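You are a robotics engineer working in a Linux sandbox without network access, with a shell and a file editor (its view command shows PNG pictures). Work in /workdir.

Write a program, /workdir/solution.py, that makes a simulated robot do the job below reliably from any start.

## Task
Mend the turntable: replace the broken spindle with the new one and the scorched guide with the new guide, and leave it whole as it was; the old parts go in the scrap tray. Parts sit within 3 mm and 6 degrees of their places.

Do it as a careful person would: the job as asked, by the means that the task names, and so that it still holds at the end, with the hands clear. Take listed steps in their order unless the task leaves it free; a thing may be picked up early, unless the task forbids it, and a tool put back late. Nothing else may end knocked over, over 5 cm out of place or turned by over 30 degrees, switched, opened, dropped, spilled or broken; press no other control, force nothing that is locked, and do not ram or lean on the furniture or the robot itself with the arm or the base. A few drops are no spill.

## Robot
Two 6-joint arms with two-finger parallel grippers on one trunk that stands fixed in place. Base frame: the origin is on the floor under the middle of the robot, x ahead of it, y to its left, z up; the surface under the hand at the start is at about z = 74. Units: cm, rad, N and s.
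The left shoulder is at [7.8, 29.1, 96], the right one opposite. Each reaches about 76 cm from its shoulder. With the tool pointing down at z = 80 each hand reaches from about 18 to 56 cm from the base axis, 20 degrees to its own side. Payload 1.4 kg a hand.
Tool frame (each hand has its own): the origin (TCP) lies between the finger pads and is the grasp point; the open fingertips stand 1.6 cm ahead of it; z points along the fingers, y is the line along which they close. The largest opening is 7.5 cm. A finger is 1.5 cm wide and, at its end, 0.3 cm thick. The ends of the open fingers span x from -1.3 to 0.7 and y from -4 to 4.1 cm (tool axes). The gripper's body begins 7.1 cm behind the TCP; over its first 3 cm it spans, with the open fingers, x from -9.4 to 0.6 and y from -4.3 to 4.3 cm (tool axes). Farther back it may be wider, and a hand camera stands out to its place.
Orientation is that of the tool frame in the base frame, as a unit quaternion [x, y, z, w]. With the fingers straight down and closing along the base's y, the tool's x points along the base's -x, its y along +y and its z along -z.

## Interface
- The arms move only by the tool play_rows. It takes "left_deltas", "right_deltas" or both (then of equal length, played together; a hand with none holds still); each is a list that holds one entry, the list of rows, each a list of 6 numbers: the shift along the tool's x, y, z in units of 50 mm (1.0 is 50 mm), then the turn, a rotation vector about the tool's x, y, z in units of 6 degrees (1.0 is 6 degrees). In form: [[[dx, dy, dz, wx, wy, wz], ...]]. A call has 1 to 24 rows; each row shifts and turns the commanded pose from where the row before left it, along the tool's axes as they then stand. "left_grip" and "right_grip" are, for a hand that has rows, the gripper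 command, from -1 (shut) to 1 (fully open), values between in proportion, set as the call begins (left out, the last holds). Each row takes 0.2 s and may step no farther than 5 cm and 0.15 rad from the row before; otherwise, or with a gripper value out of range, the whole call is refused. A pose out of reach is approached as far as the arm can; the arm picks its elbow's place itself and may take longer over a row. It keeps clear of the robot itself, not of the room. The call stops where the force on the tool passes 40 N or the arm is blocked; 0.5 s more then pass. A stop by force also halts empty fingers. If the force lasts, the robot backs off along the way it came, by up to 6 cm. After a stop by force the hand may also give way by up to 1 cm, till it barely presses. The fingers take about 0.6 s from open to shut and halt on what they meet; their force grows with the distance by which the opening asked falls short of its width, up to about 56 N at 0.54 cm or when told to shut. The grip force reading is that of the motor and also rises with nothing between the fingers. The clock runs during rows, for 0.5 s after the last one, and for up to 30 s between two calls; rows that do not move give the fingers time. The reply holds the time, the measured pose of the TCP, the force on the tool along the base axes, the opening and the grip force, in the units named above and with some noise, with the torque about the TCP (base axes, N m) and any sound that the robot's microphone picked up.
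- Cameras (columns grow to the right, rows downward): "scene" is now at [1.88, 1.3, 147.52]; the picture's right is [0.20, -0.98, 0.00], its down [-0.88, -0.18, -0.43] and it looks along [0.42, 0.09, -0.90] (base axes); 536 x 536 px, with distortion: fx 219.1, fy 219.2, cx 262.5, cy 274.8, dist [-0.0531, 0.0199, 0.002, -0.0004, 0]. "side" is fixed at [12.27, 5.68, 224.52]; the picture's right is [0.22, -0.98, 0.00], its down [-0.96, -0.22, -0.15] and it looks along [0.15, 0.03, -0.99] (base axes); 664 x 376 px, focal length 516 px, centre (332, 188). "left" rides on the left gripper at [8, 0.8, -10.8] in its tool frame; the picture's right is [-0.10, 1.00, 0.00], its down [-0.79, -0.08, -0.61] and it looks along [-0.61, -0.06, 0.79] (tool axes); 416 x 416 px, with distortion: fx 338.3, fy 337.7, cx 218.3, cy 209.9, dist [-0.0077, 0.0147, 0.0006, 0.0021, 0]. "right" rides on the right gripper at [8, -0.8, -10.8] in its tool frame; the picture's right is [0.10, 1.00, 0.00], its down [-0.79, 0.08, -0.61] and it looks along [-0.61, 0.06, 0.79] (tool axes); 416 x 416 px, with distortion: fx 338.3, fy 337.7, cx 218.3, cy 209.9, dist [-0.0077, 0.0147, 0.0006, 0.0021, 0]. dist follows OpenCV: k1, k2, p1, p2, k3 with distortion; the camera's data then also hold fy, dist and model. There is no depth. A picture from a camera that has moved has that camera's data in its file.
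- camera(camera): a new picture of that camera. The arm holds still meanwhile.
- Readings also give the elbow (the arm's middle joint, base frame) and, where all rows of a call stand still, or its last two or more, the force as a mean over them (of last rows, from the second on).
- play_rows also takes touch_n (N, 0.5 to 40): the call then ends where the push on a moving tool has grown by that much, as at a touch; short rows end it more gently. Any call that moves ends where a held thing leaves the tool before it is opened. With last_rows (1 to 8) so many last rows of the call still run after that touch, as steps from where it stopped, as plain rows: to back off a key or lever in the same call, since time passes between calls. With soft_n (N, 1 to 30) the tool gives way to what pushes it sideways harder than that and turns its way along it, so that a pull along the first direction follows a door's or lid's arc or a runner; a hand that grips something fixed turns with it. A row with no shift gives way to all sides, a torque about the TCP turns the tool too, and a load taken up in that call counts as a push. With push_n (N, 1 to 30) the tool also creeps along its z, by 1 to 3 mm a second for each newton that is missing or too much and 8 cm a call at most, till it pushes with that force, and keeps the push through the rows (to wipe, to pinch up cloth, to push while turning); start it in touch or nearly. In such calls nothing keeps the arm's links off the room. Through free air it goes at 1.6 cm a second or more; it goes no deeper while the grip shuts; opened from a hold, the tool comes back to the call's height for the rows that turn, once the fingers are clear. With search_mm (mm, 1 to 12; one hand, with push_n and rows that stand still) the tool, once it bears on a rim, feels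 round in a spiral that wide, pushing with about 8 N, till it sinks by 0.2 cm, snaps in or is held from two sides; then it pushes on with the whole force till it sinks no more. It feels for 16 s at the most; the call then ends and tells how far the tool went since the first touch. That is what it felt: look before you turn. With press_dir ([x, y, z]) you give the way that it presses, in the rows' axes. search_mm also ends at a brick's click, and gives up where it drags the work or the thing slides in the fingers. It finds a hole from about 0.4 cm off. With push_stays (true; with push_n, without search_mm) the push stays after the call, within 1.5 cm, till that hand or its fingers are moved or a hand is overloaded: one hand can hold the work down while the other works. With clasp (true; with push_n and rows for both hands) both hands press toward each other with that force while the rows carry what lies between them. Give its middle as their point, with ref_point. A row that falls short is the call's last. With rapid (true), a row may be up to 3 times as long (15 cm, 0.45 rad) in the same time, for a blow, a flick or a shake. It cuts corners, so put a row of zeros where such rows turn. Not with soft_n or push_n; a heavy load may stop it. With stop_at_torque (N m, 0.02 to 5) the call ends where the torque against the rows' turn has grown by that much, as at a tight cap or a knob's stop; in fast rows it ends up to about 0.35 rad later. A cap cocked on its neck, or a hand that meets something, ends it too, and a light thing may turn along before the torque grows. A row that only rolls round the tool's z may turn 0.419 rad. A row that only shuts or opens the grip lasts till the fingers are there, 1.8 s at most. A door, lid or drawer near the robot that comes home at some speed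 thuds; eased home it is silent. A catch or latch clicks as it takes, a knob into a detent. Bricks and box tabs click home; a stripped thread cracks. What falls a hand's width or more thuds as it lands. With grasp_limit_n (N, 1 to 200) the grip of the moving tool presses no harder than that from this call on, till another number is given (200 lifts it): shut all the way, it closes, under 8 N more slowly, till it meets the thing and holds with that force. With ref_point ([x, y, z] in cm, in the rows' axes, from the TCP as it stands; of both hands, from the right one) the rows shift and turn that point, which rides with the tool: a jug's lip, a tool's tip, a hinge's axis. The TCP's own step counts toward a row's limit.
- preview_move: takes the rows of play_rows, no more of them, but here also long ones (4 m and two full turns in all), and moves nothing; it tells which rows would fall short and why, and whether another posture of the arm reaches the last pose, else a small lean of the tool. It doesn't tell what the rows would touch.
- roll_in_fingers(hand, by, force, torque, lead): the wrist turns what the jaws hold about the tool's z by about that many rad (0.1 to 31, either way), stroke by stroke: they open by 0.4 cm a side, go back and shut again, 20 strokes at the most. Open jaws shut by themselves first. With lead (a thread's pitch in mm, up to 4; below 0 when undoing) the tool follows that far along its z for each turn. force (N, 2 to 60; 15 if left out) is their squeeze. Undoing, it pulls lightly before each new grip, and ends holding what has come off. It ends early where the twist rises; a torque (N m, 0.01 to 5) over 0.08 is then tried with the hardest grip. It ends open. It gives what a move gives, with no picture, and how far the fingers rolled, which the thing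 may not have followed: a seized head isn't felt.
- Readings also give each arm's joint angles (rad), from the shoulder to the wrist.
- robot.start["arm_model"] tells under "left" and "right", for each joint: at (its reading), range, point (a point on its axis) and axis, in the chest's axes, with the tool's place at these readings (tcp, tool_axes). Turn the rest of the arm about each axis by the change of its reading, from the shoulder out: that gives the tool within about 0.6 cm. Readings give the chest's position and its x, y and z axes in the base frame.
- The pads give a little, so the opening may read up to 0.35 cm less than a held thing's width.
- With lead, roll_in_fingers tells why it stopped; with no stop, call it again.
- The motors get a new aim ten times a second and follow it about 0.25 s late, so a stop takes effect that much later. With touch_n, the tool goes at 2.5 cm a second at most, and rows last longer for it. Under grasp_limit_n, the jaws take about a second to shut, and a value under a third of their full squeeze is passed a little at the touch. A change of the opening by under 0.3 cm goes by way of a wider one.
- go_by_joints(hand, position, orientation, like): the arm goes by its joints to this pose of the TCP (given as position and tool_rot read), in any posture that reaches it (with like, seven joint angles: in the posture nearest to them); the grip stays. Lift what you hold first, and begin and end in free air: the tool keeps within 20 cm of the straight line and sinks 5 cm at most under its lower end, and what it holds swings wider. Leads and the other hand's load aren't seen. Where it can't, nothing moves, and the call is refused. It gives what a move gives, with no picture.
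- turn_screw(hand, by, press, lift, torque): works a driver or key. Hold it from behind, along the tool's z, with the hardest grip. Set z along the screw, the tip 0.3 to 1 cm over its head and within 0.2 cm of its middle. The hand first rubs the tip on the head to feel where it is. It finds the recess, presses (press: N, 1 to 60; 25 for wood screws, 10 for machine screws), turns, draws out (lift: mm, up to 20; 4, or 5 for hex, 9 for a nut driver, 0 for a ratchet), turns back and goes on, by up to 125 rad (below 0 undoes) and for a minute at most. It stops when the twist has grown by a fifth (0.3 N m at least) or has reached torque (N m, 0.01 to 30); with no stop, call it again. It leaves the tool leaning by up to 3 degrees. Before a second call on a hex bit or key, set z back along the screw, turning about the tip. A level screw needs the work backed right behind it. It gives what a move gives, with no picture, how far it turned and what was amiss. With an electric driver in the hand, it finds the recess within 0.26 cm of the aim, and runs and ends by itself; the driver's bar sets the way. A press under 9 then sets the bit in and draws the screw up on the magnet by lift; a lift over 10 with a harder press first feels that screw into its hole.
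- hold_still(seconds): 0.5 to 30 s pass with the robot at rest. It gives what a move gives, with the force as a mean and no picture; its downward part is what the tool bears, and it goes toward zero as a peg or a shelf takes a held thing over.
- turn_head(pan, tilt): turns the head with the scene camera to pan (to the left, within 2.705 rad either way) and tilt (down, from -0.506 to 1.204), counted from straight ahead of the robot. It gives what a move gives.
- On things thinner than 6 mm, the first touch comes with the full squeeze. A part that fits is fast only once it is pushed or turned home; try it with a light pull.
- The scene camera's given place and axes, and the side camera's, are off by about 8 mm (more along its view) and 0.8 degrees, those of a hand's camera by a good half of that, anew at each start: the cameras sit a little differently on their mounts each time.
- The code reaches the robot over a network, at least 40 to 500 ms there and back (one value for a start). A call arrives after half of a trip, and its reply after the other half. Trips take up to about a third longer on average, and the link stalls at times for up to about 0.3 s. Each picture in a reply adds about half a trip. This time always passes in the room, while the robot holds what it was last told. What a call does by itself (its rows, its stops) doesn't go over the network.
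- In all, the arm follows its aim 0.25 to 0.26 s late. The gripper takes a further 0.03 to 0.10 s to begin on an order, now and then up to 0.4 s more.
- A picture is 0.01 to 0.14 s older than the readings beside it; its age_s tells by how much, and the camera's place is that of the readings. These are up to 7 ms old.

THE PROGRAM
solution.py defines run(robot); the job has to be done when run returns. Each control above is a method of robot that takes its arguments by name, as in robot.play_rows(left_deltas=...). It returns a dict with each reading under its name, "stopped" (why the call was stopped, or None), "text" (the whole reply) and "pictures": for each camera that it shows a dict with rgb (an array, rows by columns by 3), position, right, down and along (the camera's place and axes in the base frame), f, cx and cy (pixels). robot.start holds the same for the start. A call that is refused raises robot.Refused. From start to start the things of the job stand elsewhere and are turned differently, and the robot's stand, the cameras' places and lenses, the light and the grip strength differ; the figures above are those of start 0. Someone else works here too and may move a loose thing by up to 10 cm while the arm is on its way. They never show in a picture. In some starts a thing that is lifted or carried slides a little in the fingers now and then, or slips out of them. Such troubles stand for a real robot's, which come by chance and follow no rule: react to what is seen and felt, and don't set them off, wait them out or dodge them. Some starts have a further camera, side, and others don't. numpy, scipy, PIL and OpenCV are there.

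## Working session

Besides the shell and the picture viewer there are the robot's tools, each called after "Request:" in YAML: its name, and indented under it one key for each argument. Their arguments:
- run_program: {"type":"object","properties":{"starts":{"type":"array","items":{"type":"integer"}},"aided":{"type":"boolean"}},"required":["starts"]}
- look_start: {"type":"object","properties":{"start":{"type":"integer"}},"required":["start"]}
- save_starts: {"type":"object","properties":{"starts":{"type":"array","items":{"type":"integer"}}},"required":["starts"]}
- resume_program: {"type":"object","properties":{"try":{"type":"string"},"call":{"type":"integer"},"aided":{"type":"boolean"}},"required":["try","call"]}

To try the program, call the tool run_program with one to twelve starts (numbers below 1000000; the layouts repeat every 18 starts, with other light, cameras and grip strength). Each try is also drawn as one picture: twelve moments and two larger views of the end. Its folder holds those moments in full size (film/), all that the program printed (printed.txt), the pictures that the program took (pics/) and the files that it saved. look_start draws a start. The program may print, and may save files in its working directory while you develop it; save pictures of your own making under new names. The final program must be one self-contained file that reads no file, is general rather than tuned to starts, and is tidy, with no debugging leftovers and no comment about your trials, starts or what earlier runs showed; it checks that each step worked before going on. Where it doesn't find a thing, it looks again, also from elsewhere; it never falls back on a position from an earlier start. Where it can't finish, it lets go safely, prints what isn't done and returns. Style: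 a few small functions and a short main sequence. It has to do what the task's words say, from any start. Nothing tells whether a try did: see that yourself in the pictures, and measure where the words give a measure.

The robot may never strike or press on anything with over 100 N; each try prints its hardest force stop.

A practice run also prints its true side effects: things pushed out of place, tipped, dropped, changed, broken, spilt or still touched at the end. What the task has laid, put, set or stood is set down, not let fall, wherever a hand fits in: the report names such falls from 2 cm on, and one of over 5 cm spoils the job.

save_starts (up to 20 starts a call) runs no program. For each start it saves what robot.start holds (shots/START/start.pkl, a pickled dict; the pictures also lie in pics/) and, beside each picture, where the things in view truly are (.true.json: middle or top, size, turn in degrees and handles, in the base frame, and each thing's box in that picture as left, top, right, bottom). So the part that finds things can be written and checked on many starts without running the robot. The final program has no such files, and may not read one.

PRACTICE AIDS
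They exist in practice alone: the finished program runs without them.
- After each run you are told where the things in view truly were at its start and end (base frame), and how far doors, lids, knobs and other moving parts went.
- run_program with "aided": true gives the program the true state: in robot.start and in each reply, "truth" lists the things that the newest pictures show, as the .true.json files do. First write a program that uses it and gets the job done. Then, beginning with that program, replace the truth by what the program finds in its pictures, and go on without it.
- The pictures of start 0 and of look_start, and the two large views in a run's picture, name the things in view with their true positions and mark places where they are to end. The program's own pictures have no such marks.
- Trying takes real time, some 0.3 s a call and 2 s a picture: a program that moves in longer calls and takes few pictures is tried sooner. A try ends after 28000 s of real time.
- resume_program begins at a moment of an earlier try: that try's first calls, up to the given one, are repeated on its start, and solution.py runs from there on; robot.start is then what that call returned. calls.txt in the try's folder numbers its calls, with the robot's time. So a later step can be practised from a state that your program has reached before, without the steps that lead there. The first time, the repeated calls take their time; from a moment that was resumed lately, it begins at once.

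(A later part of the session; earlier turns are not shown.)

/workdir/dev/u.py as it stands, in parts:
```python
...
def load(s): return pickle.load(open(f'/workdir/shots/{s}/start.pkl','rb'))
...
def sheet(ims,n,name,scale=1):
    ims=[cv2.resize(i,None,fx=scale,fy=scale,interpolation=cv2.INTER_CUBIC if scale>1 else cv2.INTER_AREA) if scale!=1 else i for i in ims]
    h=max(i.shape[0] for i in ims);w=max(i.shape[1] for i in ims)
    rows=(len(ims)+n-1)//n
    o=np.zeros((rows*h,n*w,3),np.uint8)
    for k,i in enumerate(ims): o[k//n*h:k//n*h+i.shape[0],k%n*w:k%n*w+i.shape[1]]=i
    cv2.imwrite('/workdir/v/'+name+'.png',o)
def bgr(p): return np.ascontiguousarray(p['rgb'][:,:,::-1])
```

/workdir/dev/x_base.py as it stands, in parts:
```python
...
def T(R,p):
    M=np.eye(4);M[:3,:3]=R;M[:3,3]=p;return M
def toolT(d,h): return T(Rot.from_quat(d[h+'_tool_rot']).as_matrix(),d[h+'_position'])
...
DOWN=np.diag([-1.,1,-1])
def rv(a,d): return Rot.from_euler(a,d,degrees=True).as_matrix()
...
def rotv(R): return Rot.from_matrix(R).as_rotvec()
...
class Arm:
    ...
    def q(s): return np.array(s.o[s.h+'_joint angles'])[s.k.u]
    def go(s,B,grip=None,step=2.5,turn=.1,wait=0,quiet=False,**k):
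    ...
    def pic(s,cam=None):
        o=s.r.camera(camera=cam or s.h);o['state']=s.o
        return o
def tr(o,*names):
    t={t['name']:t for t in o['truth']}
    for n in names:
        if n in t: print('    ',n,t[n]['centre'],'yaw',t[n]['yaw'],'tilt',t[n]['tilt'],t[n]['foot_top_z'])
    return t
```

Request:
run_program:
  starts: [18]
  aided: true

```text
start 18: the program ran to its end; ended at 25 s after 27 calls; force stops 0; side effects: tt platter is still touched; picture: runs/006_start18/film.png
truly, at the start (base frame, cm): new guide middle [32.1, 41.1, 74.7], turned -68.0 degrees; glass platter middle [38.0, 8.0, 81.1], turned -90.0 degrees; new spindle middle [25.0, -9.6, 75.4], turned 23.0 degrees; scrap top [44.5, -24.0, 74.4], turned -90.0 degrees; drilled block middle [26.5, -17.0, 74.8], turned -90.0 degrees; first new guide wheel middle [35.2, 33.7, 74.7], turned to 0.0 degrees (shut 0.0, open 360.0); scrap tray middle [44.5, -24.0, 75.5], turned -90.0 degrees
truly, at the end (base frame, cm): new guide middle [32.1, 41.1, 74.7], turned -68.0 degrees; glass platter middle [37.7, 8.5, 82.8], turned -85.0 degrees; new spindle middle [25.0, -9.6, 75.4], turned 23.0 degrees; scorched guide middle [38.1, 8.4, 79.3], turned -39.0 degrees; scrap top [44.5, -24.0, 74.4], turned -90.0 degrees; second scorched guide wheel middle [39.4, 16.3, 79.4], turned to -5.6 degrees (shut 0.0, open 360.0); drilled block middle [26.5, -17.0, 74.8], turned -90.0 degrees; scrap tray middle [44.5, -24.0, 75.5], turned -90.0 degrees; third new guide wheel middle [24.2, 42.1, 74.7], turned to -0.0 degrees (shut 0.0, open 360.0); leaflet middle [70.8, 14.5, 87.3], turned -103.0 degrees
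truly, parts that move: first new guide wheel turns from 0 (shut) to 360 (open) degrees: 0 at the start, 0 to 0 on the way, 0 at the end; third new guide wheel turns from 0 (shut) to 360 (open) degrees: -0 at the start, -0 to -0 on the way, -0 at the end; second scorched guide wheel turns from 0 (shut) to 360 (open) degrees: -5.6 at the start, -5.6 to -5.6 on the way, -5.6 at the end
0.0 None 
4.9 left cmd [38.   22.3  86.88] err [-0.41  0.39  0.33] [1.71 0.49 0.59] [-1.6, -1.5, 0.7] [0.08, 0.06, -0.03] 3.78 0.1 None 
6.0 left cmd [38.   20.93 84.21] err [0.1  0.55 0.43] [ 0.76 -0.36 -0.5 ] [0.6, 0.2, 2.2] [0.07, 0.04, -0.05] 2.61 0.0 None 
9.1 left cmd [38.   19.35 81.09] err [0.45 0.44 0.69] [ 0.51 -1.14 -0.32] [0.0, 1.2, 2.1] [0.04, 0.01, -0.02] 2.61 0.2 None 
     glass platter [38.0, 8.0, 81.1] yaw -90.0 tilt 0 [79.9, 82.2]
15.6 left cmd [38.   19.35 81.09] err [0.41 0.03 0.84] [-0.88 -0.75  0.3 ] [0.9, 2.7, 3.3] [-0.44, 0.05, 0.02] 1.29 56.1 None 
     glass platter [38.1, 7.8, 81.1] yaw -89.0 tilt 0 [79.8, 82.3]
17.4 left cmd [38.   19.35 82.59] err [ 0.23  0.06 -0.54] [-0.91 -0.25  0.41] [0.3, 2.1, -1.0] [-0.41, -0.01, 0.1] 1.25 56.4 None 
     glass platter [38.1, 7.8, 81.1] yaw -88.0 tilt 1 [79.8, 82.4]
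19.1 left cmd [38.   19.35 84.09] err [-0.07 -0.17 -0.55] [-1.71  0.83  0.51] [0.5, 1.0, -1.2] [-0.31, 0.01, 0.07] 0.97 56.4 None 
     glass platter [37.9, 7.4, 81.5] yaw -87.0 tilt 7 [78.7, 84.3]
20.9 left cmd [38.   19.35 85.59] err [-0.32 -0.28 -1.03] [-1.49  1.25  0.29] [-0.2, 0.3, -3.8] [-0.32, -0.11, 0.08] 0.9 56.3 None 
     glass platter [37.8, 7.3, 81.9] yaw -86.0 tilt 9 [78.4, 85.4]
22.6 left cmd [38.   19.35 87.09] err [-0.68  0.12 -1.54] [0.18 2.05 0.21] [-1.3, -1.2, -5.5] [-0.06, -0.04, 0.03] 0.86 56.4 None 
     glass platter [37.7, 7.9, 82.3] yaw -85.0 tilt 12 [78.3, 86.2]
24.3 left cmd [38.   19.35 88.59] err [-0.71  0.55 -2.01] [1.93 2.53 0.22] [-1.2, -1.3, -6.6] [0.14, 0.0, 0.01] 0.86 56.2 None 
     glass platter [37.7, 8.5, 82.8] yaw -85.0 tilt 15 [78.3, 87.2]
t: 24.3
left_position: [37.29, 19.9, 86.58]
left_tool_rot: [-0.007, 0.976, -0.217, -0.021]
left_contact_force: [-1.2, -1.3, -6.6]
left_mean force: [0.41, -0.05, -6.63]
left_ft_torque: [0.14, 0.0, 0.01]
left_grip_width: 0.86
left_gripper_force: 56.2
left_joint angles: [0.084, 0.457, 0.0, 1.796, 0.89, 1.133, 0.096]
left_elbow: [19.62, 28.89, 119.7]
right_position: [29.84, -6.19, 89.64]
right_tool_rot: [-0.448, 0.879, 0.071, 0.144]
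right_contact_force: [2.1, 2.7, -0.1]
right_mean force: [1.97, 2.46, -0.7]
right_ft_torque: [-0.07, 0.0, -0.06]
right_grip_width: 7.49
right_gripper_force: 0.1
right_joint angles: [0.782, 0.168, 0.0, 1.974, 0.679, 1.524, -0.155]
right_elbow: [10.52, -25.5, 121.99]
left joints allow a turn about the tool's z of: [2.269, -1.92]
chest position: [0.01, -0.01, 96.01]
chest axes: [[1.0, 0.0, 0.0], [0.0, 1.0, 0.0], [0.0, 0.0, 1.0]]
```

```bash
cd /workdir/dev; cat >> u.py <<'EOF'
def runlog(run):
    d=sorted(glob.glob(f'/workdir/runs/{run}*'))[-1]
    return pickle.load(open(d+'/log.pkl','rb'))
def pics(L): return [(c,p,o) for n,k,o in L if n=='camera' for c,p in o['pictures'].items()]
EOF
python3 -c "
from u import *
P=pics(runlog('006'))
ims=[bgr(p) for c,p,o in P]
sheet([ims[i] for i in [1,3,5,15]]+[ims[i][::-1,::-1] for i in [2,4,6,16]],4,'a',1.15)
"
```

```text
(no output)
```

View /workdir/v/a.png

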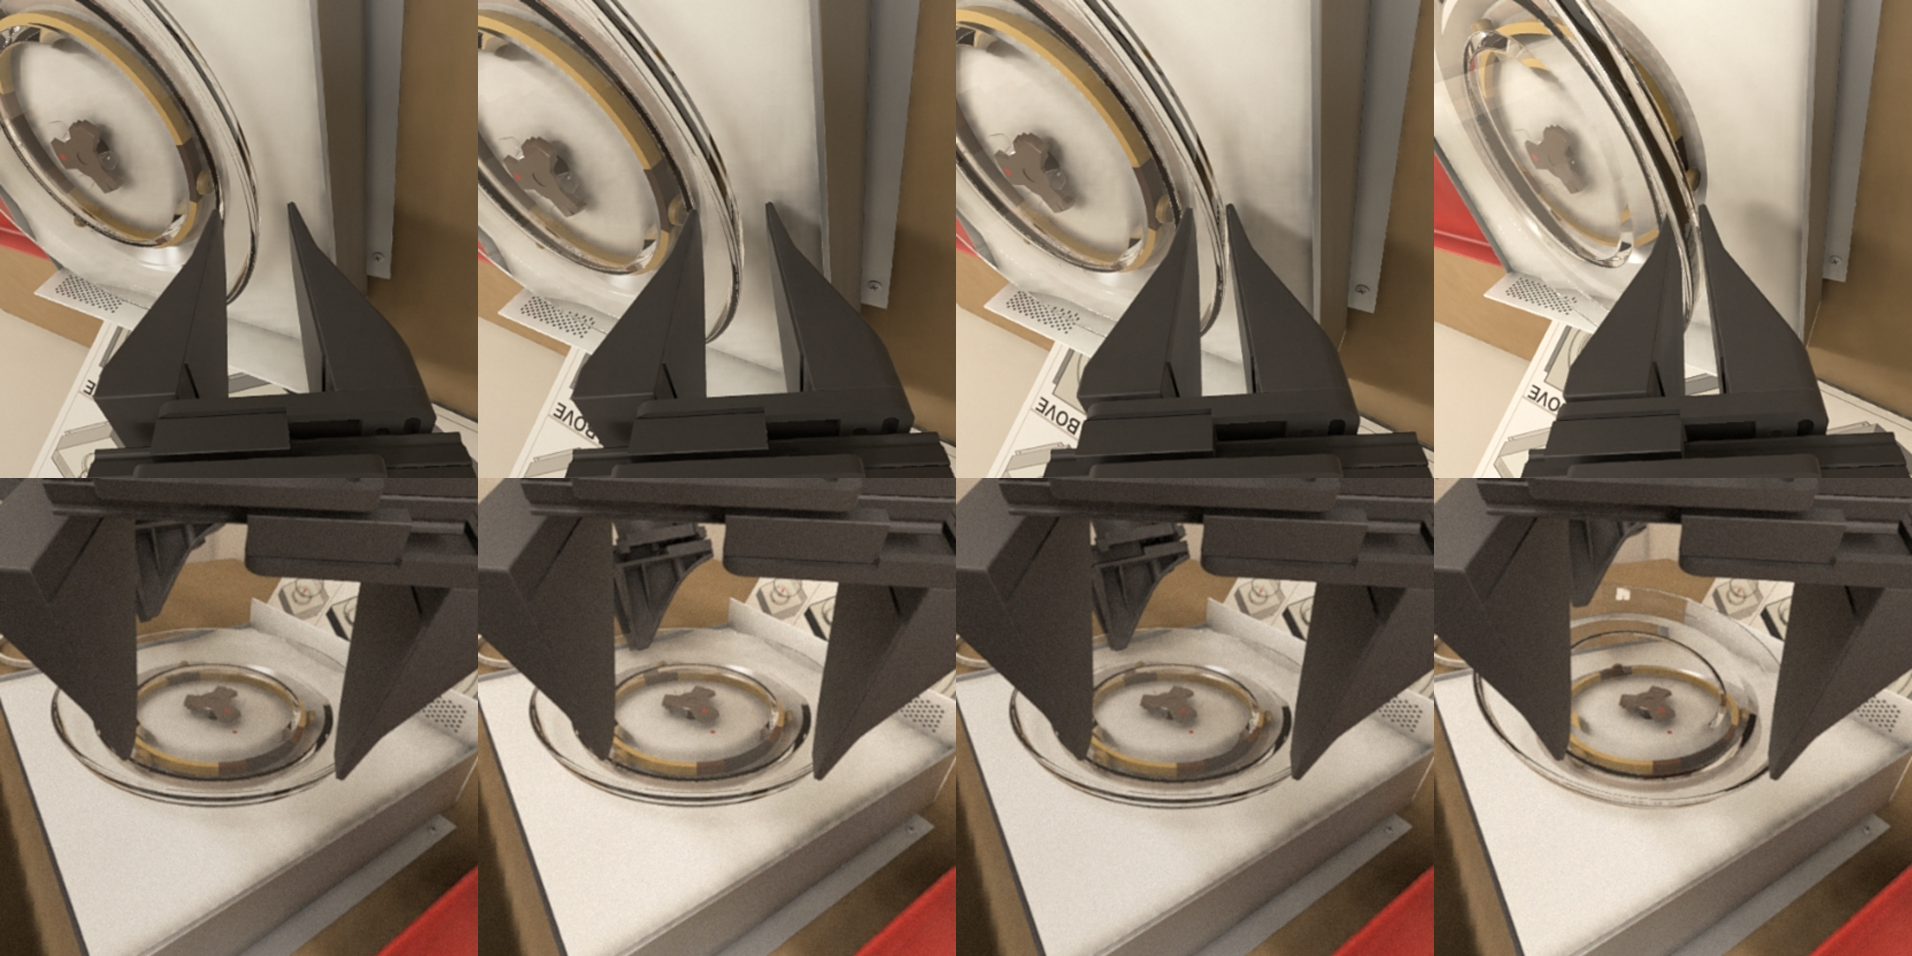

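```bash
cd /workdir/dev; cat > x4.py <<'EOF'
def main(r):
    print(r.start.keys())
    L,Rr=Arm(r,'left'),Arm(r,'right')
    for i in range(7):
        L.go(T(rv('x',-4)@L.C[:3,:3],L.C[:3,3]+[0,0,1]),step=.5,turn=.03,wait=2);L.pic();tr(Rr.pic('scene'),'glass platter')
    o=r.hold_still(seconds=10);print(o['left_mean force'],o['left_ft_torque']);tr(Rr.pic('scene'),'glass platter')
EOF
cat x_base.py x4.py > ../solution.py
```

```text
(no output)
```

Request:
resume_program:
  try: "006_start18"
  call: 27
  aided: true

```text
start 18: the program ran to its end; ended at 47 s after 23 calls; force stops 0; side effects: tt platter is still touched; picture: runs/007_start18/film.png
truly, at the start (base frame, cm): new guide middle [32.1, 41.1, 74.7], turned -68.0 degrees; glass platter middle [38.0, 8.0, 81.1], turned -90.0 degrees; new spindle middle [25.0, -9.6, 75.4], turned 23.0 degrees; scrap top [44.5, -24.0, 74.4], turned -90.0 degrees; drilled block middle [26.5, -17.0, 74.8], turned -90.0 degrees; first new guide wheel middle [35.2, 33.7, 74.7], turned to 0.0 degrees (shut 0.0, open 360.0); scrap tray middle [44.5, -24.0, 75.5], turned -90.0 degrees
truly, at the end (base frame, cm): new guide middle [32.1, 41.1, 74.7], turned -68.0 degrees; glass platter middle [37.1, 9.2, 92.7], turned -88.0 degrees; new spindle middle [25.0, -9.6, 75.4], turned 23.0 degrees; broken spindle middle [38.3, 7.8, 79.0], turned -90.0 degrees; scorched guide middle [37.9, 8.8, 79.4], turned -39.0 degrees; scrap top [44.5, -24.0, 74.4], turned -90.0 degrees; second scorched guide wheel middle [39.2, 16.7, 79.7], turned to -5.8 degrees (shut 0.0, open 360.0); third scorched guide wheel middle [30.5, 5.9, 79.2], turned to 37.9 degrees (shut 0.0, open 360.0); drilled block middle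 [26.5, -17.0, 74.8], turned -90.0 degrees; first scorched guide wheel middle [44.2, 3.8, 79.2], turned to -51.1 degrees (shut 0.0, open 360.0); scrap tray middle [44.5, -24.0, 75.5], turned -90.0 degrees; third new guide wheel middle [24.2, 42.1, 74.7], turned to -0.0 degrees (shut 0.0, open 360.0); leaflet middle [70.8, 14.5, 87.3], turned -103.0 degrees
truly, parts that move: first new guide wheel turns from 0 (shut) to 360 (open) degrees: 0 at the start, 0 to 0 on the way, 0 at the end; third new guide wheel turns from 0 (shut) to 360 (open) degrees: -0 at the start, -0 to -0 on the way, -0 at the end; second scorched guide wheel turns from 0 (shut) to 360 (open) degrees: -5.8 at the start, -5.8 to -5.8 on the way, -5.8 at the end; third scorched guide wheel turns from 0 (shut) to 360 (open) degrees: 37.9 at the start, 37.9 to 37.9 on the way, 37.9 at the end; first scorched guide wheel turns from 0 (shut) to 360 (open) degrees: -51.1 at the start, -51.1 to -51.1 on the way, -51.1 at the end
dict_keys(['stopped', 'text', 't', 'left_position', 'left_tool_rot', 'left_contact_force', 'left_ft_torque', 'left_grip_width', 'left_gripper_force', 'left_joint angles', 'left_elbow', 'right_position', 'right_tool_rot', 'right_contact_force', 'right_ft_torque', 'right_grip_width', 'right_gripper_force', 'right_joint angles', 'right_elbow', 'chest position', 'chest axes', 'taken', 'truth', 'pictures', 'arm_model'])
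26.1 left cmd [37.3  19.89 87.6 ] err [-0.1   0.86 -0.72] [ 3.87 -0.09 -0.8 ] [-1.2, -1.0, -7.4] [0.62, 0.04, 0.05] 0.86 55.8 None 
     glass platter [37.5, 9.2, 82.9] yaw -85.0 tilt 15 [78.3, 87.4]
27.8 left cmd [37.3  19.89 88.6 ] err [-0.05  1.23 -1.05] [ 5.39  0.07 -0.92] [1.1, -0.6, -7.3] [0.76, 0.03, 0.01] 0.86 56.6 None 
     glass platter [37.5, 9.5, 84.0] yaw -86.0 tilt 13 [79.9, 88.1]
29.5 left cmd [37.3  19.89 89.6 ] err [-0.05  1.37 -1.22] [ 5.72 -0.03 -1.06] [-1.1, -0.7, -7.9] [0.74, 0.0, 0.01] 0.86 56.0 None 
     glass platter [37.5, 9.4, 85.5] yaw -86.0 tilt 10 [82.2, 88.8]
31.3 left cmd [37.3  19.89 90.6 ] err [-0.06  1.31 -1.41] [ 6.02 -0.25 -1.15] [0.0, -1.7, -7.9] [0.77, 0.01, -0.01] 0.86 56.3 None 
     glass platter [37.4, 9.3, 87.0] yaw -86.0 tilt 6 [84.5, 89.6]
33.0 left cmd [37.3  19.89 91.6 ] err [ 0.16  1.32 -1.18] [ 6.13 -1.22 -1.53] [-2.6, -1.5, -7.2] [0.8, 0.02, 0.01] 0.86 55.9 None 
     glass platter [37.5, 9.2, 89.0] yaw -87.0 tilt 2 [87.1, 90.9]
34.8 left cmd [37.3  19.89 92.6 ] err [-0.04  1.36 -1.35] [ 6.46 -1.5  -1.68] [-1.8, -0.4, -7.3] [0.77, 0.03, -0.01] 0.9 56.2 None 
     glass platter [37.2, 9.2, 90.6] yaw -87.0 tilt 2 [88.9, 92.4]
36.5 left cmd [37.3  19.89 93.6 ] err [-0.06  1.26 -1.17] [ 6.74 -2.25 -1.96] [-3.9, -0.9, -5.8] [0.79, 0.02, 0.0] 0.9 56.3 None 
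     glass platter [37.1, 9.1, 92.5] yaw -88.0 tilt 5 [89.8, 95.2]
[-3.29, -1.29, -6.59] [0.78, -0.02, 0.01]
     glass platter [37.1, 9.1, 92.7] yaw -88.0 tilt 6 [90.0, 95.4]
```

```bash
cd /workdir/dev; cat > x4.py <<'EOF'
def main(r):
    L,Rr=Arm(r,'left'),Arm(r,'right')
    L.C=T(rv('x',-6.7)@rv('y',2.2)@rv('z',2)@L.C[:3,:3],[37.3,19.89,93.6])
    L.go(T(rv('x',5)@L.C[:3,:3],L.C[:3,3]))
    sh=np.array([6,30,0])
    for i in range(4):
        Q=rv('z',20);L.go(T(Q,sh-Q@sh+[1.8,0.5,0])@L.C,step=1.5);tr(Rr.pic('side'),'glass platter')
    for d in [8,4,2,1,1,1,1,1]:
        L.go(T(np.eye(3),[0,0,-d])@L.C,step=1,wait=1);t=tr(L.pic(),'glass platter')
        if t['glass platter']['centre'][2]<75.3:break
    L.go(L.C,grip=-.3,wait=3);tr(L.pic(),'glass platter')
    L.go(L.C@T(np.eye(3),[0,0,-5]));L.pic()
    c=np.array(t['glass platter']['centre'])
    L.go(T(np.eye(3),[0,0,5])@L.C,grip=1)
    for az,pit,z in [(45,0,90),(45,0,80),(45,25,80),(45,-20,80),(100,0,79),(-10,0,79)]:
        R=rv('z',az)@rv('y',pit)@DOWN;d=R@np.array([-0.45,0,.89])
        L.go(T(R,np.r_[c[:2],75]+d*(z-75)/d[2]+R[:,0]*-1.5),wait=1);L.pic()
    for az,pit,z in [(50,0,92),(50,0,84),(50,20,86),(50,-30,86),(0,0,85),(100,0,85)]:
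        R=rv('z',az)@rv('y',pit)@DOWN;d=R@np.array([-0.45,0,.89])
        Rr.go(T(R,np.r_[38,8,79]+d*(z-79)/d[2]+R[:,0]*-1.5),wait=1);o=Rr.pic()
    print([t for t in o['truth'] if 'broken' in t['name'] or t['name']=='scorched guide'])
EOF
cat x_base.py x4.py > ../solution.py
```

```text
(no output)
```

Request:
resume_program:
  try: "007_start18"
  call: 50
  aided: true

```text
start 18: the program ran to its end; ended at 105 s after 54 calls; force stops 0; side effects: none; picture: runs/008_start18/film.png
truly, at the start (base frame, cm): new guide middle [32.1, 41.1, 74.7], turned -68.0 degrees; glass platter middle [38.0, 8.0, 81.1], turned -90.0 degrees; new spindle middle [25.0, -9.6, 75.4], turned 23.0 degrees; scrap top [44.5, -24.0, 74.4], turned -90.0 degrees; drilled block middle [26.5, -17.0, 74.8], turned -90.0 degrees; first new guide wheel middle [35.2, 33.7, 74.7], turned to 0.0 degrees (shut 0.0, open 360.0); scrap tray middle [44.5, -24.0, 75.5], turned -90.0 degrees
truly, at the end (base frame, cm): new guide middle [32.1, 41.1, 74.7], turned -68.0 degrees; glass platter middle [37.5, 62.6, 75.2], turned -4.0 degrees; new spindle middle [25.0, -9.6, 75.4], turned 23.0 degrees; broken spindle middle [38.3, 7.8, 79.0], turned -90.0 degrees; scorched guide middle [37.9, 8.8, 79.4], turned -39.0 degrees; scrap top [44.5, -24.0, 74.4], turned -90.0 degrees; third scorched guide wheel middle [30.5, 5.9, 79.2], turned to 37.9 degrees (shut 0.0, open 360.0); first scorched guide wheel middle [44.2, 3.8, 79.2], turned to -51.1 degrees (shut 0.0, open 360.0); second new guide wheel middle [37.0, 47.4, 74.7], turned to -0.0 degrees (shut 0.0, open 360.0); second scorched guide wheel middle [39.2, 16.7, 79.7], turned to -5.8 degrees (shut 0.0, open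 360.0); third new guide wheel middle [24.2, 42.1, 74.7], turned to -0.0 degrees (shut 0.0, open 360.0); drilled block middle [26.5, -17.0, 74.8], turned -90.0 degrees; first new guide wheel middle [35.2, 33.7, 74.7], turned to 0.0 degrees (shut 0.0, open 360.0); scrap tray middle [44.5, -24.0, 75.5], turned -90.0 degrees; leaflet middle [70.8, 14.5, 87.3], turned -103.0 degrees
truly, parts that move: first new guide wheel turns from 0 (shut) to 360 (open) degrees: 0 at the start, 0 to 0 on the way, 0 at the end; second scorched guide wheel turns from 0 (shut) to 360 (open) degrees: -5.6 at the start, -5.8 to -5.6 on the way, -5.8 at the end; third new guide wheel turns from 0 (shut) to 360 (open) degrees: -0 at the start, -0 to -0 on the way, -0 at the end; second new guide wheel turns from 0 (shut) to 360 (open) degrees: -0 at the start, -0 to -0 on the way, -0 at the end; third scorched guide wheel turns from 0 (shut) to 360 (open) degrees: 37.9 at the start, 37.9 to 37.9 on the way, 37.9 at the end; first scorched guide wheel turns from 0 (shut) to 360 (open) degrees: -51.1 at the start, -51.1 to -51.1 on the way, -51.1 at the end
   74.6 ] err [-0.03 -0.19  0.99] [-0.33  1.34  1.08] [-3.8, -2.8, 8.0] [0.05, 0.7, -0.05] 0.9 55.6 None 
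     glass platter [37.3, 62.6, 76.3] yaw -4.0 tilt 7 [73.3, 79.3]
71.8 left cmd [26.24 64.   74.6 ] err [ 0.5  -0.28  1.62] [-1.21 -1.44  1.3 ] [-5.7, -2.9, 6.9] [0.0, 0.21, -0.05] 2.57 0.1 None 
     glass platter [37.5, 62.6, 75.2] yaw -4.0 tilt 0 [74.0, 76.3]
72.8 left cmd [22.62 64.84 77.95] err [ 1.08 -1.27 -0.69] [-2.43 -1.7   0.78] [0.5, -0.4, -0.6] [-0.01, -0.02, 0.03] 2.57 0.0 None 
74.3 left cmd [22.62 64.84 82.95] err [ 1.18 -1.53 -1.  ] [-3.68 -2.45  0.44] [0.7, 0.0, -2.3] [0.0, -0.02, 0.01] 7.49 0.0 None 
77.3 left cmd [33.  58.3 90. ] err [ 0.61 -0.79  0.33] [-2.65 -2.59 -0.29] [-3.4, -3.2, -1.1] [-0.01, -0.07, -0.02] 7.49 0.0 None 
79.2 left cmd [36.57 61.87 80.  ] err [ 0.74 -0.94  1.22] [-2.68 -2.23  0.07] [-5.7, -5.3, 0.3] [-0.03, -0.02, -0.04] 7.49 0.0 None 
80.4 left cmd [38.15 63.45 79.37] err [ 0.02 -1.72  1.09] [  9.75 -14.46   0.9 ] [0.9, 1.9, 0.4] [0.01, -0.09, 0.02] 7.49 0.1 None 
82.9 left cmd [34.53 59.83 80.51] err [-0.33 -2.37 -1.14] [  8.41 -12.44   0.24] [2.7, 3.2, -2.8] [-0.03, 0.07, -0.05] 7.49 0.0 None 
86.0 left cmd [37.39 62.09 79.  ] err [ 0.17 -2.06  0.97] [ 10.76 -13.84  -0.39] [-3.7, -5.6, 1.3] [0.07, -0.02, -0.01] 7.49 0.1 None 
90.8 left cmd [36.79 62.69 79.  ] err [-0.21 -2.09 -0.27] [  8.34 -12.73   1.89] [3.0, 4.4, -1.0] [-0.08, -0.01, 0.04] 7.49 0.2 None 
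92.6 right cmd [34.74  4.11 92.  ] err [0.32 0.21 0.76] [ 2.94 -1.16  1.44] [-5.1, -7.1, -2.8] [0.06, 0.05, 0.03] 7.49 0.1 None 
94.1 right cmd [37.34  7.21 84.  ] err [-0.91 -1.05  4.3 ] [ 2.29 -0.58  1.18] [-3.6, -6.0, 0.1] [0.08, 0.06, 0.05] 7.49 0.1 None 
94.9 right cmd [38.37  8.44 85.49] err [-1.85 -2.13  3.02] [ 18.15 -13.59   1.04] [0.7, 0.4, 1.0] [0.0, 0.01, 0.07] 7.49 0.0 None 
97.6 right cmd [31.95  0.79 86.75] err [-2.05 -2.5  -2.17] [ 15.02 -12.42   0.97] [1.8, 3.4, -1.7] [-0.13, 0.01, -0.04] 7.49 0.0 None 
100.6 right cmd [36.47  8.   85.  ] err [-1.88 -2.14  1.96] [ 17.08 -15.     1.73] [-4.8, -4.6, 0.0] [-0.03, -0.09, 0.01] 7.49 0.0 None 
105.1 right cmd [38.27  6.49 85.  ] err [-2.09 -2.28  0.59] [ 15.77 -12.03  -0.28] [3.3, 4.1, -1.0] [0.03, 0.1, -0.01] 7.49 0.1 None 
[{'name': 'broken spindle', 'centre': [38.3, 7.8, 79.0], 'size': [4.6, 4.8, 2.9], 'yaw': -90.0, 'tilt': 0, 'foot_top_z': [77.6, 80.5]}, {'name': 'scorched guide', 'centre': [37.9, 8.8, 79.4], 'size': [15.2, 15.0, 0.8], 'yaw': -39.0, 'tilt': 3, 'foot_top_z': [78.5, 80.2]}]
```

```bash
cd /workdir/dev; python3 -c "
from u import *
L=runlog('008');P=pics(L)
ims=[bgr(p) for c,p,o in P]
sheet(ims[-14:-6]+[ims[i] for i in [-6,-5,-2,-1]],4,'a',1.2)
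for n,k,o in L[-10:-7]:
    if n!='camera':print([l for l in o['text'].split('\n') if not l.startswith(('left_','chest'))], [k for k in o if not k.startswith(('left_','right_'))])
"; head -26 ../runs/008_start18/printed.txt
```

```text
['t: 94.1', 'right_position: [36.43, 6.16, 88.3]', 'right_tool_rot: [-0.432, 0.902, 0.016, 0.013]', 'right_contact_force: [-3.6, -6.0, 0.1]', 'right_ft_torque: [0.08, 0.06, 0.05]', 'right_grip_width: 7.49', 'right_gripper_force: 0.1', 'right_joint angles: [0.867, 1.169, 0.0, 0.394, 1.541, 1.552, -0.026]', 'right_elbow: [23.0, -9.9, 106.3]', 'right hand out of reach, approached as far as the arm can: row 3 (row 3: joint 4 at its end (1 is at the shoulder); short by 1.1 cm and 0.0 rad)', "right joints allow a turn about the tool's z of: [2.094, -2.094]"] ['stopped', 'text', 't', 'right hand out of reach, approached as far as the arm can', "right joints allow a turn about the tool's z of", 'chest position', 'chest axes', 'truth', 'pictures', 'cmd', 'hand']
['t: 94.9', 'right_position: [36.52, 6.31, 88.51]', 'right_tool_rot: [-0.432, 0.901, 0.018, 0.017]', 'right_contact_force: [0.7, 0.4, 1.0]', 'right_ft_torque: [0.0, 0.01, 0.07]', 'right_grip_width: 7.49', 'right_gripper_force: 0.0', 'right_joint angles: [0.867, 1.168, 0.0, 0.391, 1.538, 1.552, -0.026]', 'right_elbow: [23.01, -10.0, 106.4]', 'right hand out of reach, approached as far as the arm can: row 1 (row 1: joint 4 at its end (1 is at the shoulder); short by 0.5 cm and 0.087 rad)', "right joints allow a turn about the tool's z of: [2.094, -2.094]"] ['stopped', 'text', 't', 'right hand out of reach, approached as far as the arm can', "right joints allow a turn about the tool's z of", 'chest position', 'chest axes', 'truth', 'pictures', 'cmd', 'hand']
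48.1 left cmd [37.3  19.89 93.6 ] err [ 0.06  1.05 -0.97] [ 2.91 -1.18 -1.58] [-1.9, 0.4, -7.3] [0.53, -0.04, -0.02] 0.9 55.4 None 
50.5 left cmd [40.67 31.7  93.6 ] err [ 0.1   0.93 -0.46] [ 4.39 -1.54 -1.71] [-4.9, -2.5, -5.5] [0.56, 0.09, 0.01] 0.9 56.1 None 
     glass platter [44.7, 21.6, 93.0] yaw -68.0 tilt 5 [90.4, 95.6]
53.0 left cmd [39.8  43.96 93.6 ] err [-0.55  0.79 -0.97] [ 4.23  0.89 -2.03] [-4.2, -4.5, -4.9] [0.53, 0.37, -0.04] 0.9 55.6 None 
     glass platter [46.5, 35.8, 92.5] yaw -48.0 tilt 4 [90.2, 94.8]
55.5 left cmd [34.78 55.18 93.6 ] err [-0.88  0.09 -1.48] [ 2.42  3.38 -1.59] [-2.6, -7.0, -5.5] [0.34, 0.52, -0.03] 0.9 56.0 None 
     glass platter [43.7, 49.7, 91.9] yaw -28.0 tilt 3 [89.9, 93.8]
57.9 left cmd [26.24 64.   93.6 ] err [-1.15 -0.45 -2.13] [ 0.27  4.5  -1.26] [-0.8, -6.7, -5.5] [0.13, 0.59, -0.03] 0.9 56.6 None 
     glass platter [36.1, 62.0, 91.1] yaw -7.0 tilt 4 [88.9, 93.3]
60.5 left cmd [26.24 64.   85.6 ] err [-0.89  0.12 -1.56] [ 1.45  4.33 -0.56] [-0.6, -0.1, -2.4] [0.12, 0.61, -0.04] 0.9 55.7 None 
     glass platter [36.4, 62.7, 83.7] yaw -6.0 tilt 3 [81.8, 85.7]
62.4 left cmd [26.24 64.   81.6 ] err [-0.67 -0.18 -1.64] [ 1.37  4.26 -0.58] [-1.3, 0.3, -2.8] [0.11, 0.61, -0.02] 0.9 56.2 None 
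     glass platter [36.6, 62.4, 79.7] yaw -6.0 tilt 3 [77.7, 81.6]
63.9 left cmd [26.24 64.   79.6 ] err [-0.52 -0.13 -1.41] [ 1.55  4.21 -0.6 ] [-0.4, 0.6, -2.8] [0.13, 0.63, -0.03] 0.9 56.3 None 
     glass platter [36.8, 62.4, 77.9] yaw -6.0 tilt 3 [76.0, 79.9]
65.1 left cmd [26.24 64.   78.6 ] err [-0.58 -0.21 -1.38] [ 1.42  4.36 -0.48] [-1.3, 0.0, -2.6] [0.11, 0.64, -0.07] 0.9 56.2 None 
     glass platter [36.8, 62.3, 76.9] yaw -6.0 tilt 3 [75.0, 78.9]
66.3 left cmd [26.24 64.   77.6 ] err [-0.44 -0.18 -1.49] [ 1.52  4.24 -0.52] [0.2, -0.2, -2.4] [0.11, 0.61, -0.02] 0.9 55.9 None 
     glass platter [36.9, 62.3, 75.9] yaw -6.0 tilt 3 [73.9, 77.8]
67.6 left cmd [26.24 64.   76.6 ] err [-0.4  -0.17 -0.72] [ 1.31  4.19 -0.25] [-2.0, 1.2, -0.2] [0.07, 0.68, 0.01] 0.9 55.8 None 
     glass platter [36.9, 62.4, 75.7] yaw -6.0 tilt 3 [73.7, 77.7]
68.8 left cmd [26.24 64.   75.6 ] err [-0.01 -0.22  0.1 ] [0.8  2.5  0.16] [-3.0, -1.4, 4.5] [0.11, 0.61, -0.03] 0.9 55.6 None 
     glass platter [37.4, 62.4, 76.0] yaw -6.0 tilt 5 [73.5, 78.5]
70.1 left cmd [26.24 64.   74.6 ] err [-0.03 -0.19  0.99] [-0.33  1.34  1.08] [-3.8, -2.8, 8.0] [0.05, 0.7, -0.05] 0.9 55.6 None 
     glass platter [37.3, 62.6, 76.3] yaw -4.0 tilt 7 [73.3, 79.3]
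71.8 left cmd [26.24 64.   74.6 ] err [ 0.5  -0.28  1.62] [-1.21 -1.44  1.3 ] [-5.7, -2.9, 6.9] [0.0, 0.21, -0.05] 2.57 0.1 None 
```

View /workdir/v/a.png

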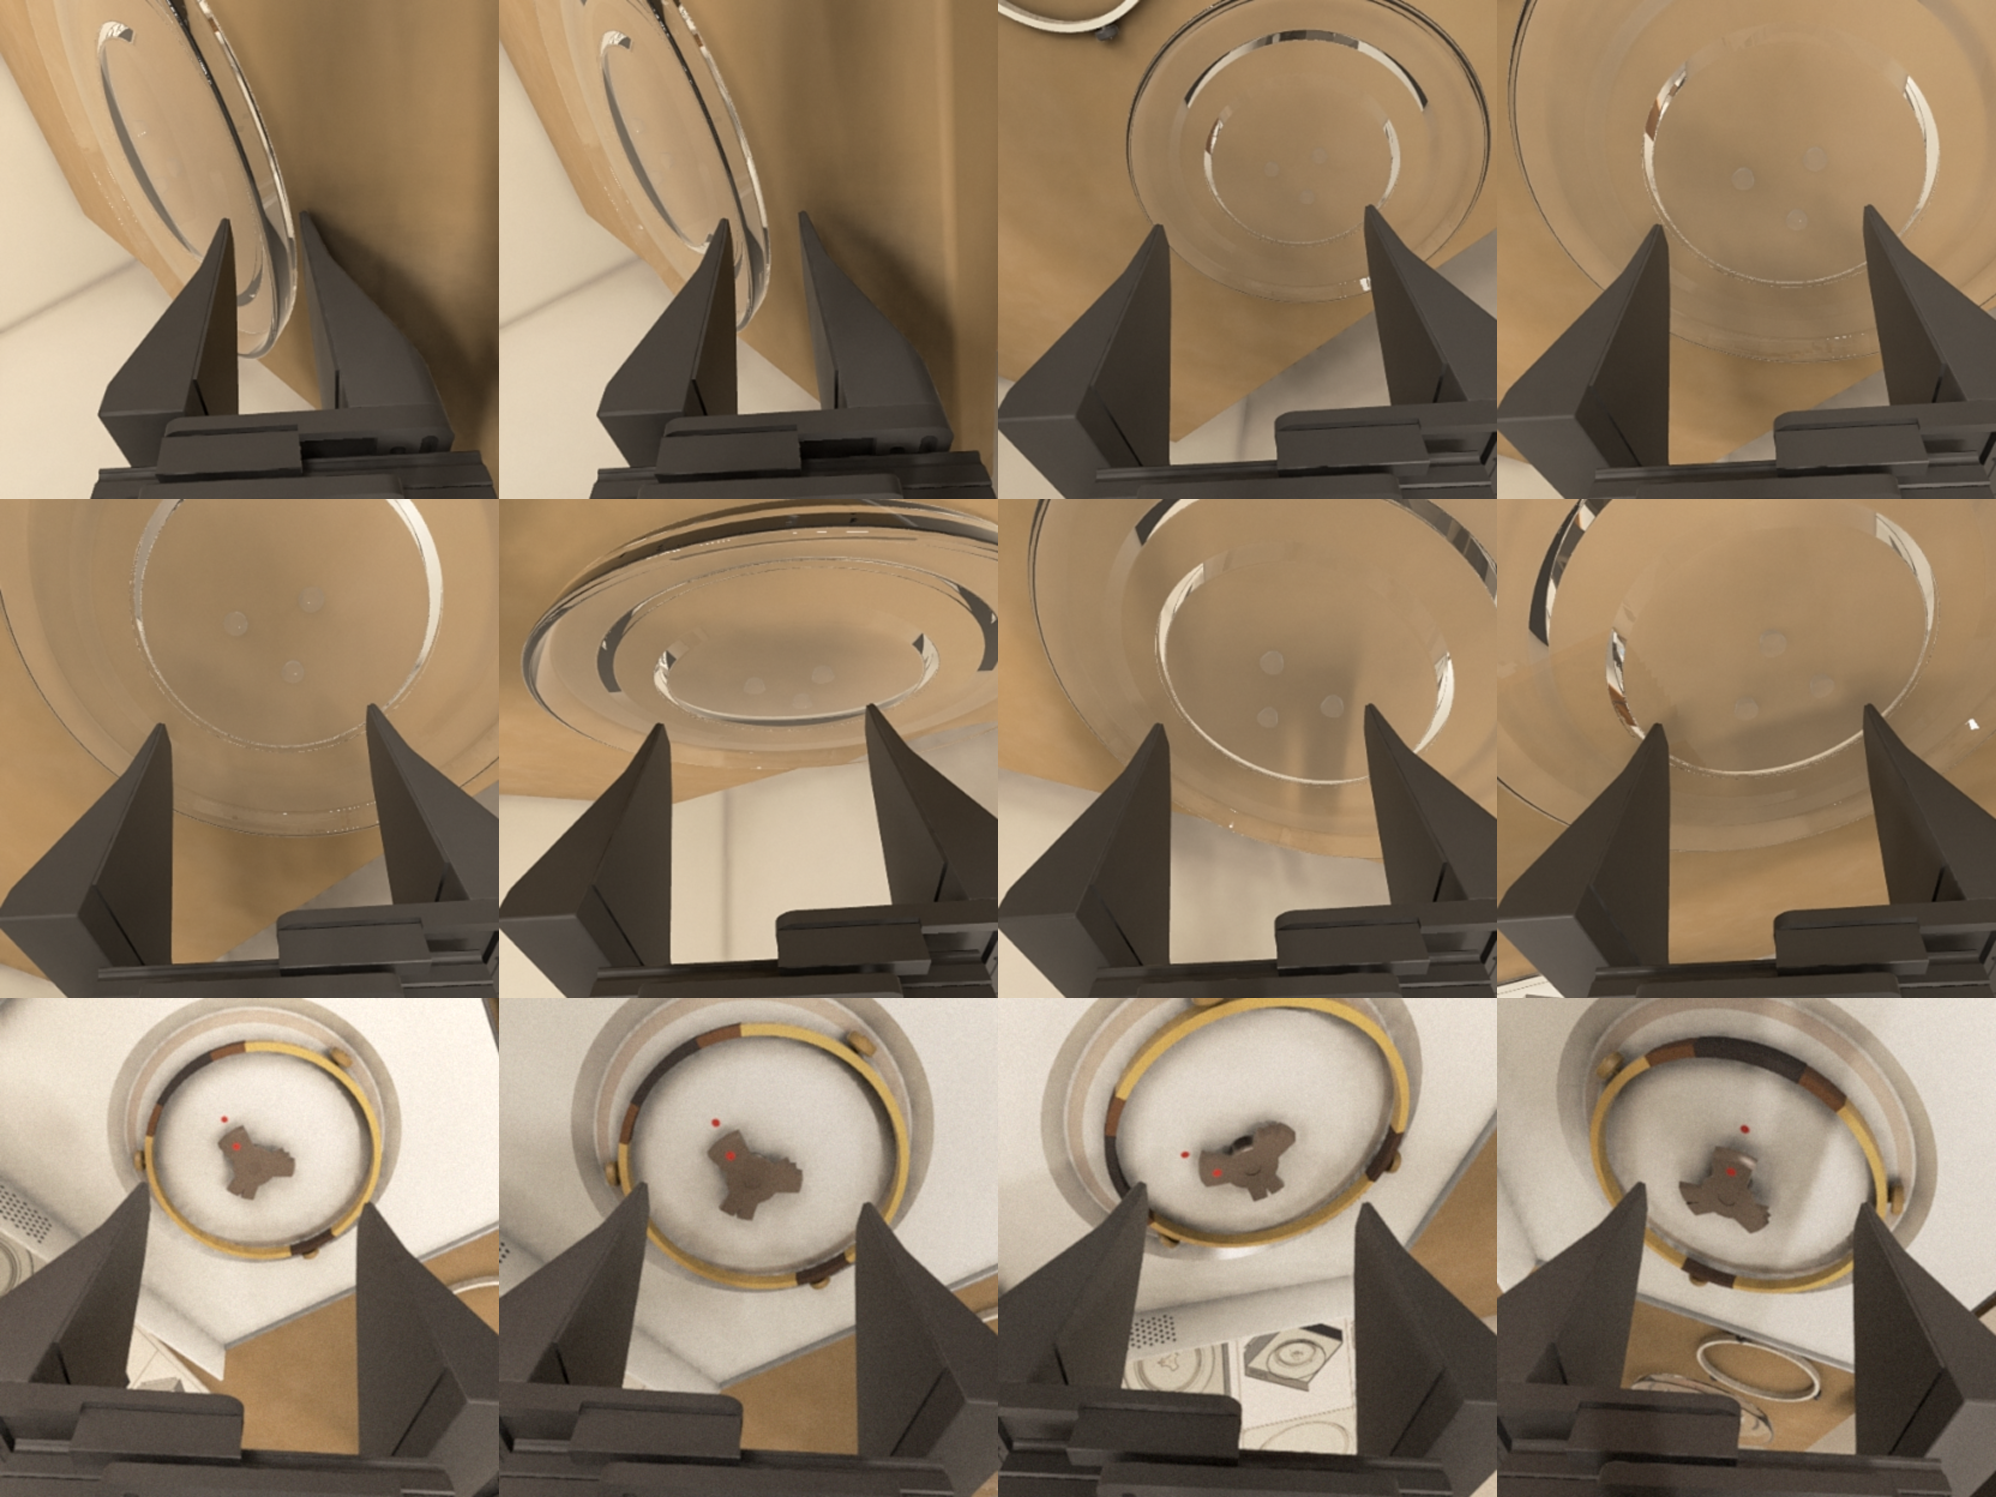

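```bash
cd /workdir/dev; cat > aik.py <<'EOF'
import numpy as np
LIM=np.array([[-2.58309, 3.01942], [-1.53589, 2.05949], [0.03491, 3.05433], [-1.53589, 1.53589], [0.03491, 3.10669], [-2.05949, 2.05949]])
def ik(B,h):
    sg=1 if h=='right' else -1
    R=B[:3,:3];w=B[:3,3]+R@[-4.4,0,-16.63]-[6,-30*sg,96]
    az=np.arctan2(w[1],w[0]);c,s=np.cos(az),np.sin(az)
    Q=np.array([[c,s,0],[-s,c,0],[0,0,1]]);w=Q@w;R=Q@R
    z=R[:,2];yaw=np.arcsin(z[1]);pit=np.arctan2(-z[2],z[0])
    up=np.array([np.sin(pit),0,np.cos(pit)])
    roll=np.arctan2(R[:,1]@up,-R[:,0]@up)
    x,y=w[0]-2-7.4*np.cos(pit),w[2]+7.4*np.sin(pit)
    a,b=26.4,np.hypot(24.5,6);d=np.hypot(x,y)
    if d>a+b-1e-6 or d<3: return None
    e1=np.arctan2(y,x)+np.arccos((a*a+d*d-b*b)/(2*a*d))
    bend=np.pi-np.arccos((a*a+b*b-d*d)/(2*a*b))
    q1=np.pi/2-e1;q2=bend+np.arctan2(6,24.5)
    return np.array([sg*az,q1,q2,pit-(q1+q2-np.pi/2),np.pi/2-sg*yaw,sg*roll])
def margin(q): return -9 if q is None else min((q-LIM[:,0]).min(),(LIM[:,1]-q).min(),(q[2]-.24)/5)
if __name__=='__main__':
    from u import *
    from x_base import rv,DOWN
    L=runlog('008')
    for n,k,o in [L[5],L[-4],L[-18]]:
        o=o.get('state',o)
        for h in ['left','right']: print(ik(toolT(o,h),h)-np.array(o[h+'_joint angles'])[[0,1,3,4,5,6]])
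    print('rows: lean (fwd +), cols az 0,30,60,90,110,130,150,180: min-max radius')
    for z in [81,76.5]:
      for th in [-60,-45,-30,-15,0,10,20,30,40,60]:
        s=''
        for az in [0,30,60,90,110,130,150,180]:
            rs=[r for r in np.arange(8,75,.5) if margin(ik(T(rv('z',az)@rv('y',-th)@DOWN,[6+r,-30,z]),'right'))>.1]
            s+=' %4.1f-%4.1f '%(min(rs),max(rs)) if rs else '     -     '
        print(z,'%4d'%th,s)
EOF
python3 aik.py
```

```text
[-0. -0.  0. -0.  0.  0.]
[-0.  0.  0. -0.  0.  0.]
[ 0.  0. -0.  0.  0.  0.]
[ 0.  0. -0. -0.  0.  0.]
[-0. -0.  0.  0. -0.  0.]
[-0.  0.  0. -0.  0. -0.]
rows: lean (fwd +), cols az 0,30,60,90,110,130,150,180: min-max radius
81  -60   8.0-16.0   8.0-18.0   8.0-24.5   8.0-43.0   8.0-55.5   8.0-34.0   8.0-15.5      -     
81  -45   8.0-23.0   8.0-25.5   8.0-33.0   8.0-47.5   8.0-55.5   8.0-35.0   8.0- 9.0      -     
81  -30   8.0-31.5   8.0-33.5   8.0-40.0   8.0-49.0   8.0-55.0  13.0-32.5      -          -     
81  -15   8.0-40.0   8.0-41.5   8.0-45.0   8.0-50.0   8.0-54.0  13.5-25.0      -          -     
81    0   8.0-46.5   8.0-47.0   8.0-48.5   8.0-51.0   9.0-52.5  10.5-13.0      -          -     
81   10   8.0-50.5   8.0-50.5   8.0-51.0   8.0-51.0   8.0-51.0      -          -          -     
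81   20  12.5-55.0  11.5-54.5   9.5-53.0   8.0-50.5      -          -          -          -     
81   30  18.0-59.5  16.0-58.0  10.0-55.0  13.0-50.5      -          -          -          -     
81   40  23.5-63.5  20.5-62.0   9.5-57.0  23.5-49.5      -          -          -          -     
81   60  32.0-70.5  28.0-68.0  18.5-60.5      -          -          -          -          -     
76.5  -60   8.0-18.5   8.0-20.0   8.0-26.5   8.0-44.0   8.0-55.0   8.0-34.0   8.0-18.5      -     
76.5  -45   8.0-25.5   8.0-27.5   8.0-35.0   8.0-47.0   8.0-55.5   8.0-35.0   8.0-10.5      -     
76.5  -30   8.0-33.5   8.0-35.5   8.0-42.0   8.0-49.5   8.0-55.0  16.0-32.5      -          -     
76.5  -15   8.0-41.0   8.0-42.5   8.0-45.5   8.0-50.5  12.0-54.5  17.0-25.0      -          -     
76.5    0   8.0-47.0   8.5-47.5   9.5-49.0  11.5-51.5  13.0-53.0      -          -          -     
76.5   10  12.0-51.5  12.0-51.5  12.0-51.5  12.0-51.5  12.0-51.5      -          -          -     
76.5   20  16.5-55.5  15.5-55.0  14.0-53.5  11.5-51.5      -          -          -          -     
76.5   30  21.0-60.0  19.5-58.5  15.0-55.5  13.0-51.0      -          -          -          -     
76.5   40  25.0-64.0  23.0-62.0  14.5-57.5  23.5-50.0      -          -          -          -     
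76.5   60  33.0-70.0  28.0-68.0  18.5-60.5      -          -          -          -          -     
```

```bash
cd /workdir/dev; cat >> x_base.py <<'EOF'
def jgo(a,B):
    o=a.o=a.r.go_by_joints(hand=a.h,position=list(map(float,B[:3,3])),orientation=list(map(float,Rot.from_matrix(B[:3,:3]).as_quat())));a.C=B
    M=toolT(o,a.h);print(o['t'],'jgo',B[:3,3],'err',M[:3,3]-B[:3,3],np.degrees(rotv(M[:3,:3]@B[:3,:3].T)),o['stopped'])
EOF
cat > x4.py <<'EOF'
def main(r):
    L,Rr=Arm(r,'left'),Arm(r,'right')
    L.go(T(np.eye(3),[0,0,12])@L.C);Rr.go(T(np.eye(3),[0,0,5])@Rr.C)
    R=rv('z',60)@rv('y',-15)@DOWN
    g=np.array([38,8,79.6])+.6*R[:,1]
    P=lambda up:T(R,g-1.5*R[:,2]+[0,0,up])
    jgo(Rr,P(8));Rr.go(P(8),grip=.6);
    jgo(L,T(rv('z',-30)@rv('y',-35)@DOWN,[28,15,88]));L.go(L.C);L.pic()
    L.go(T(rv('z',-30)@rv('y',-25)@DOWN,[29,14,85]))
    Rr.go(P(2),step=1);Rr.pic();L.pic()
    for i in range(2):
        e=P(0)[:3,3]-toolT(Rr.o,'right')[:3,3];Rr.go(T(np.eye(3),e)@Rr.C,step=.5,wait=1)
    Rr.pic();L.pic()
    Rr.go(Rr.C,grip=-1,wait=4,grasp_limit_n=25);tr(Rr.pic(),'broken spindle');L.pic()
    for i in range(4):
        Rr.go(T(np.eye(3),[0,0,1])@Rr.C,step=.3);tr(L.pic(),'broken spindle')
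    Rr.pic()
    Rr.go(T(rv('z',0)@DOWN,[42,-24,88]))
    for az,pit,z in [(-35,0,82),(-35,20,82),(-35,35,84),(-35,-25,82)]:
        R=rv('z',az)@rv('y',pit)@DOWN;d=R@np.array([-0.45,0,.89])
        L.go(T(R,np.r_[38,8,79]+d*(z-79)/d[2]+R[:,0]*-1.5),wait=1);L.pic()
EOF
cat x_base.py x4.py > ../solution.py
```

```text
(no output)
```

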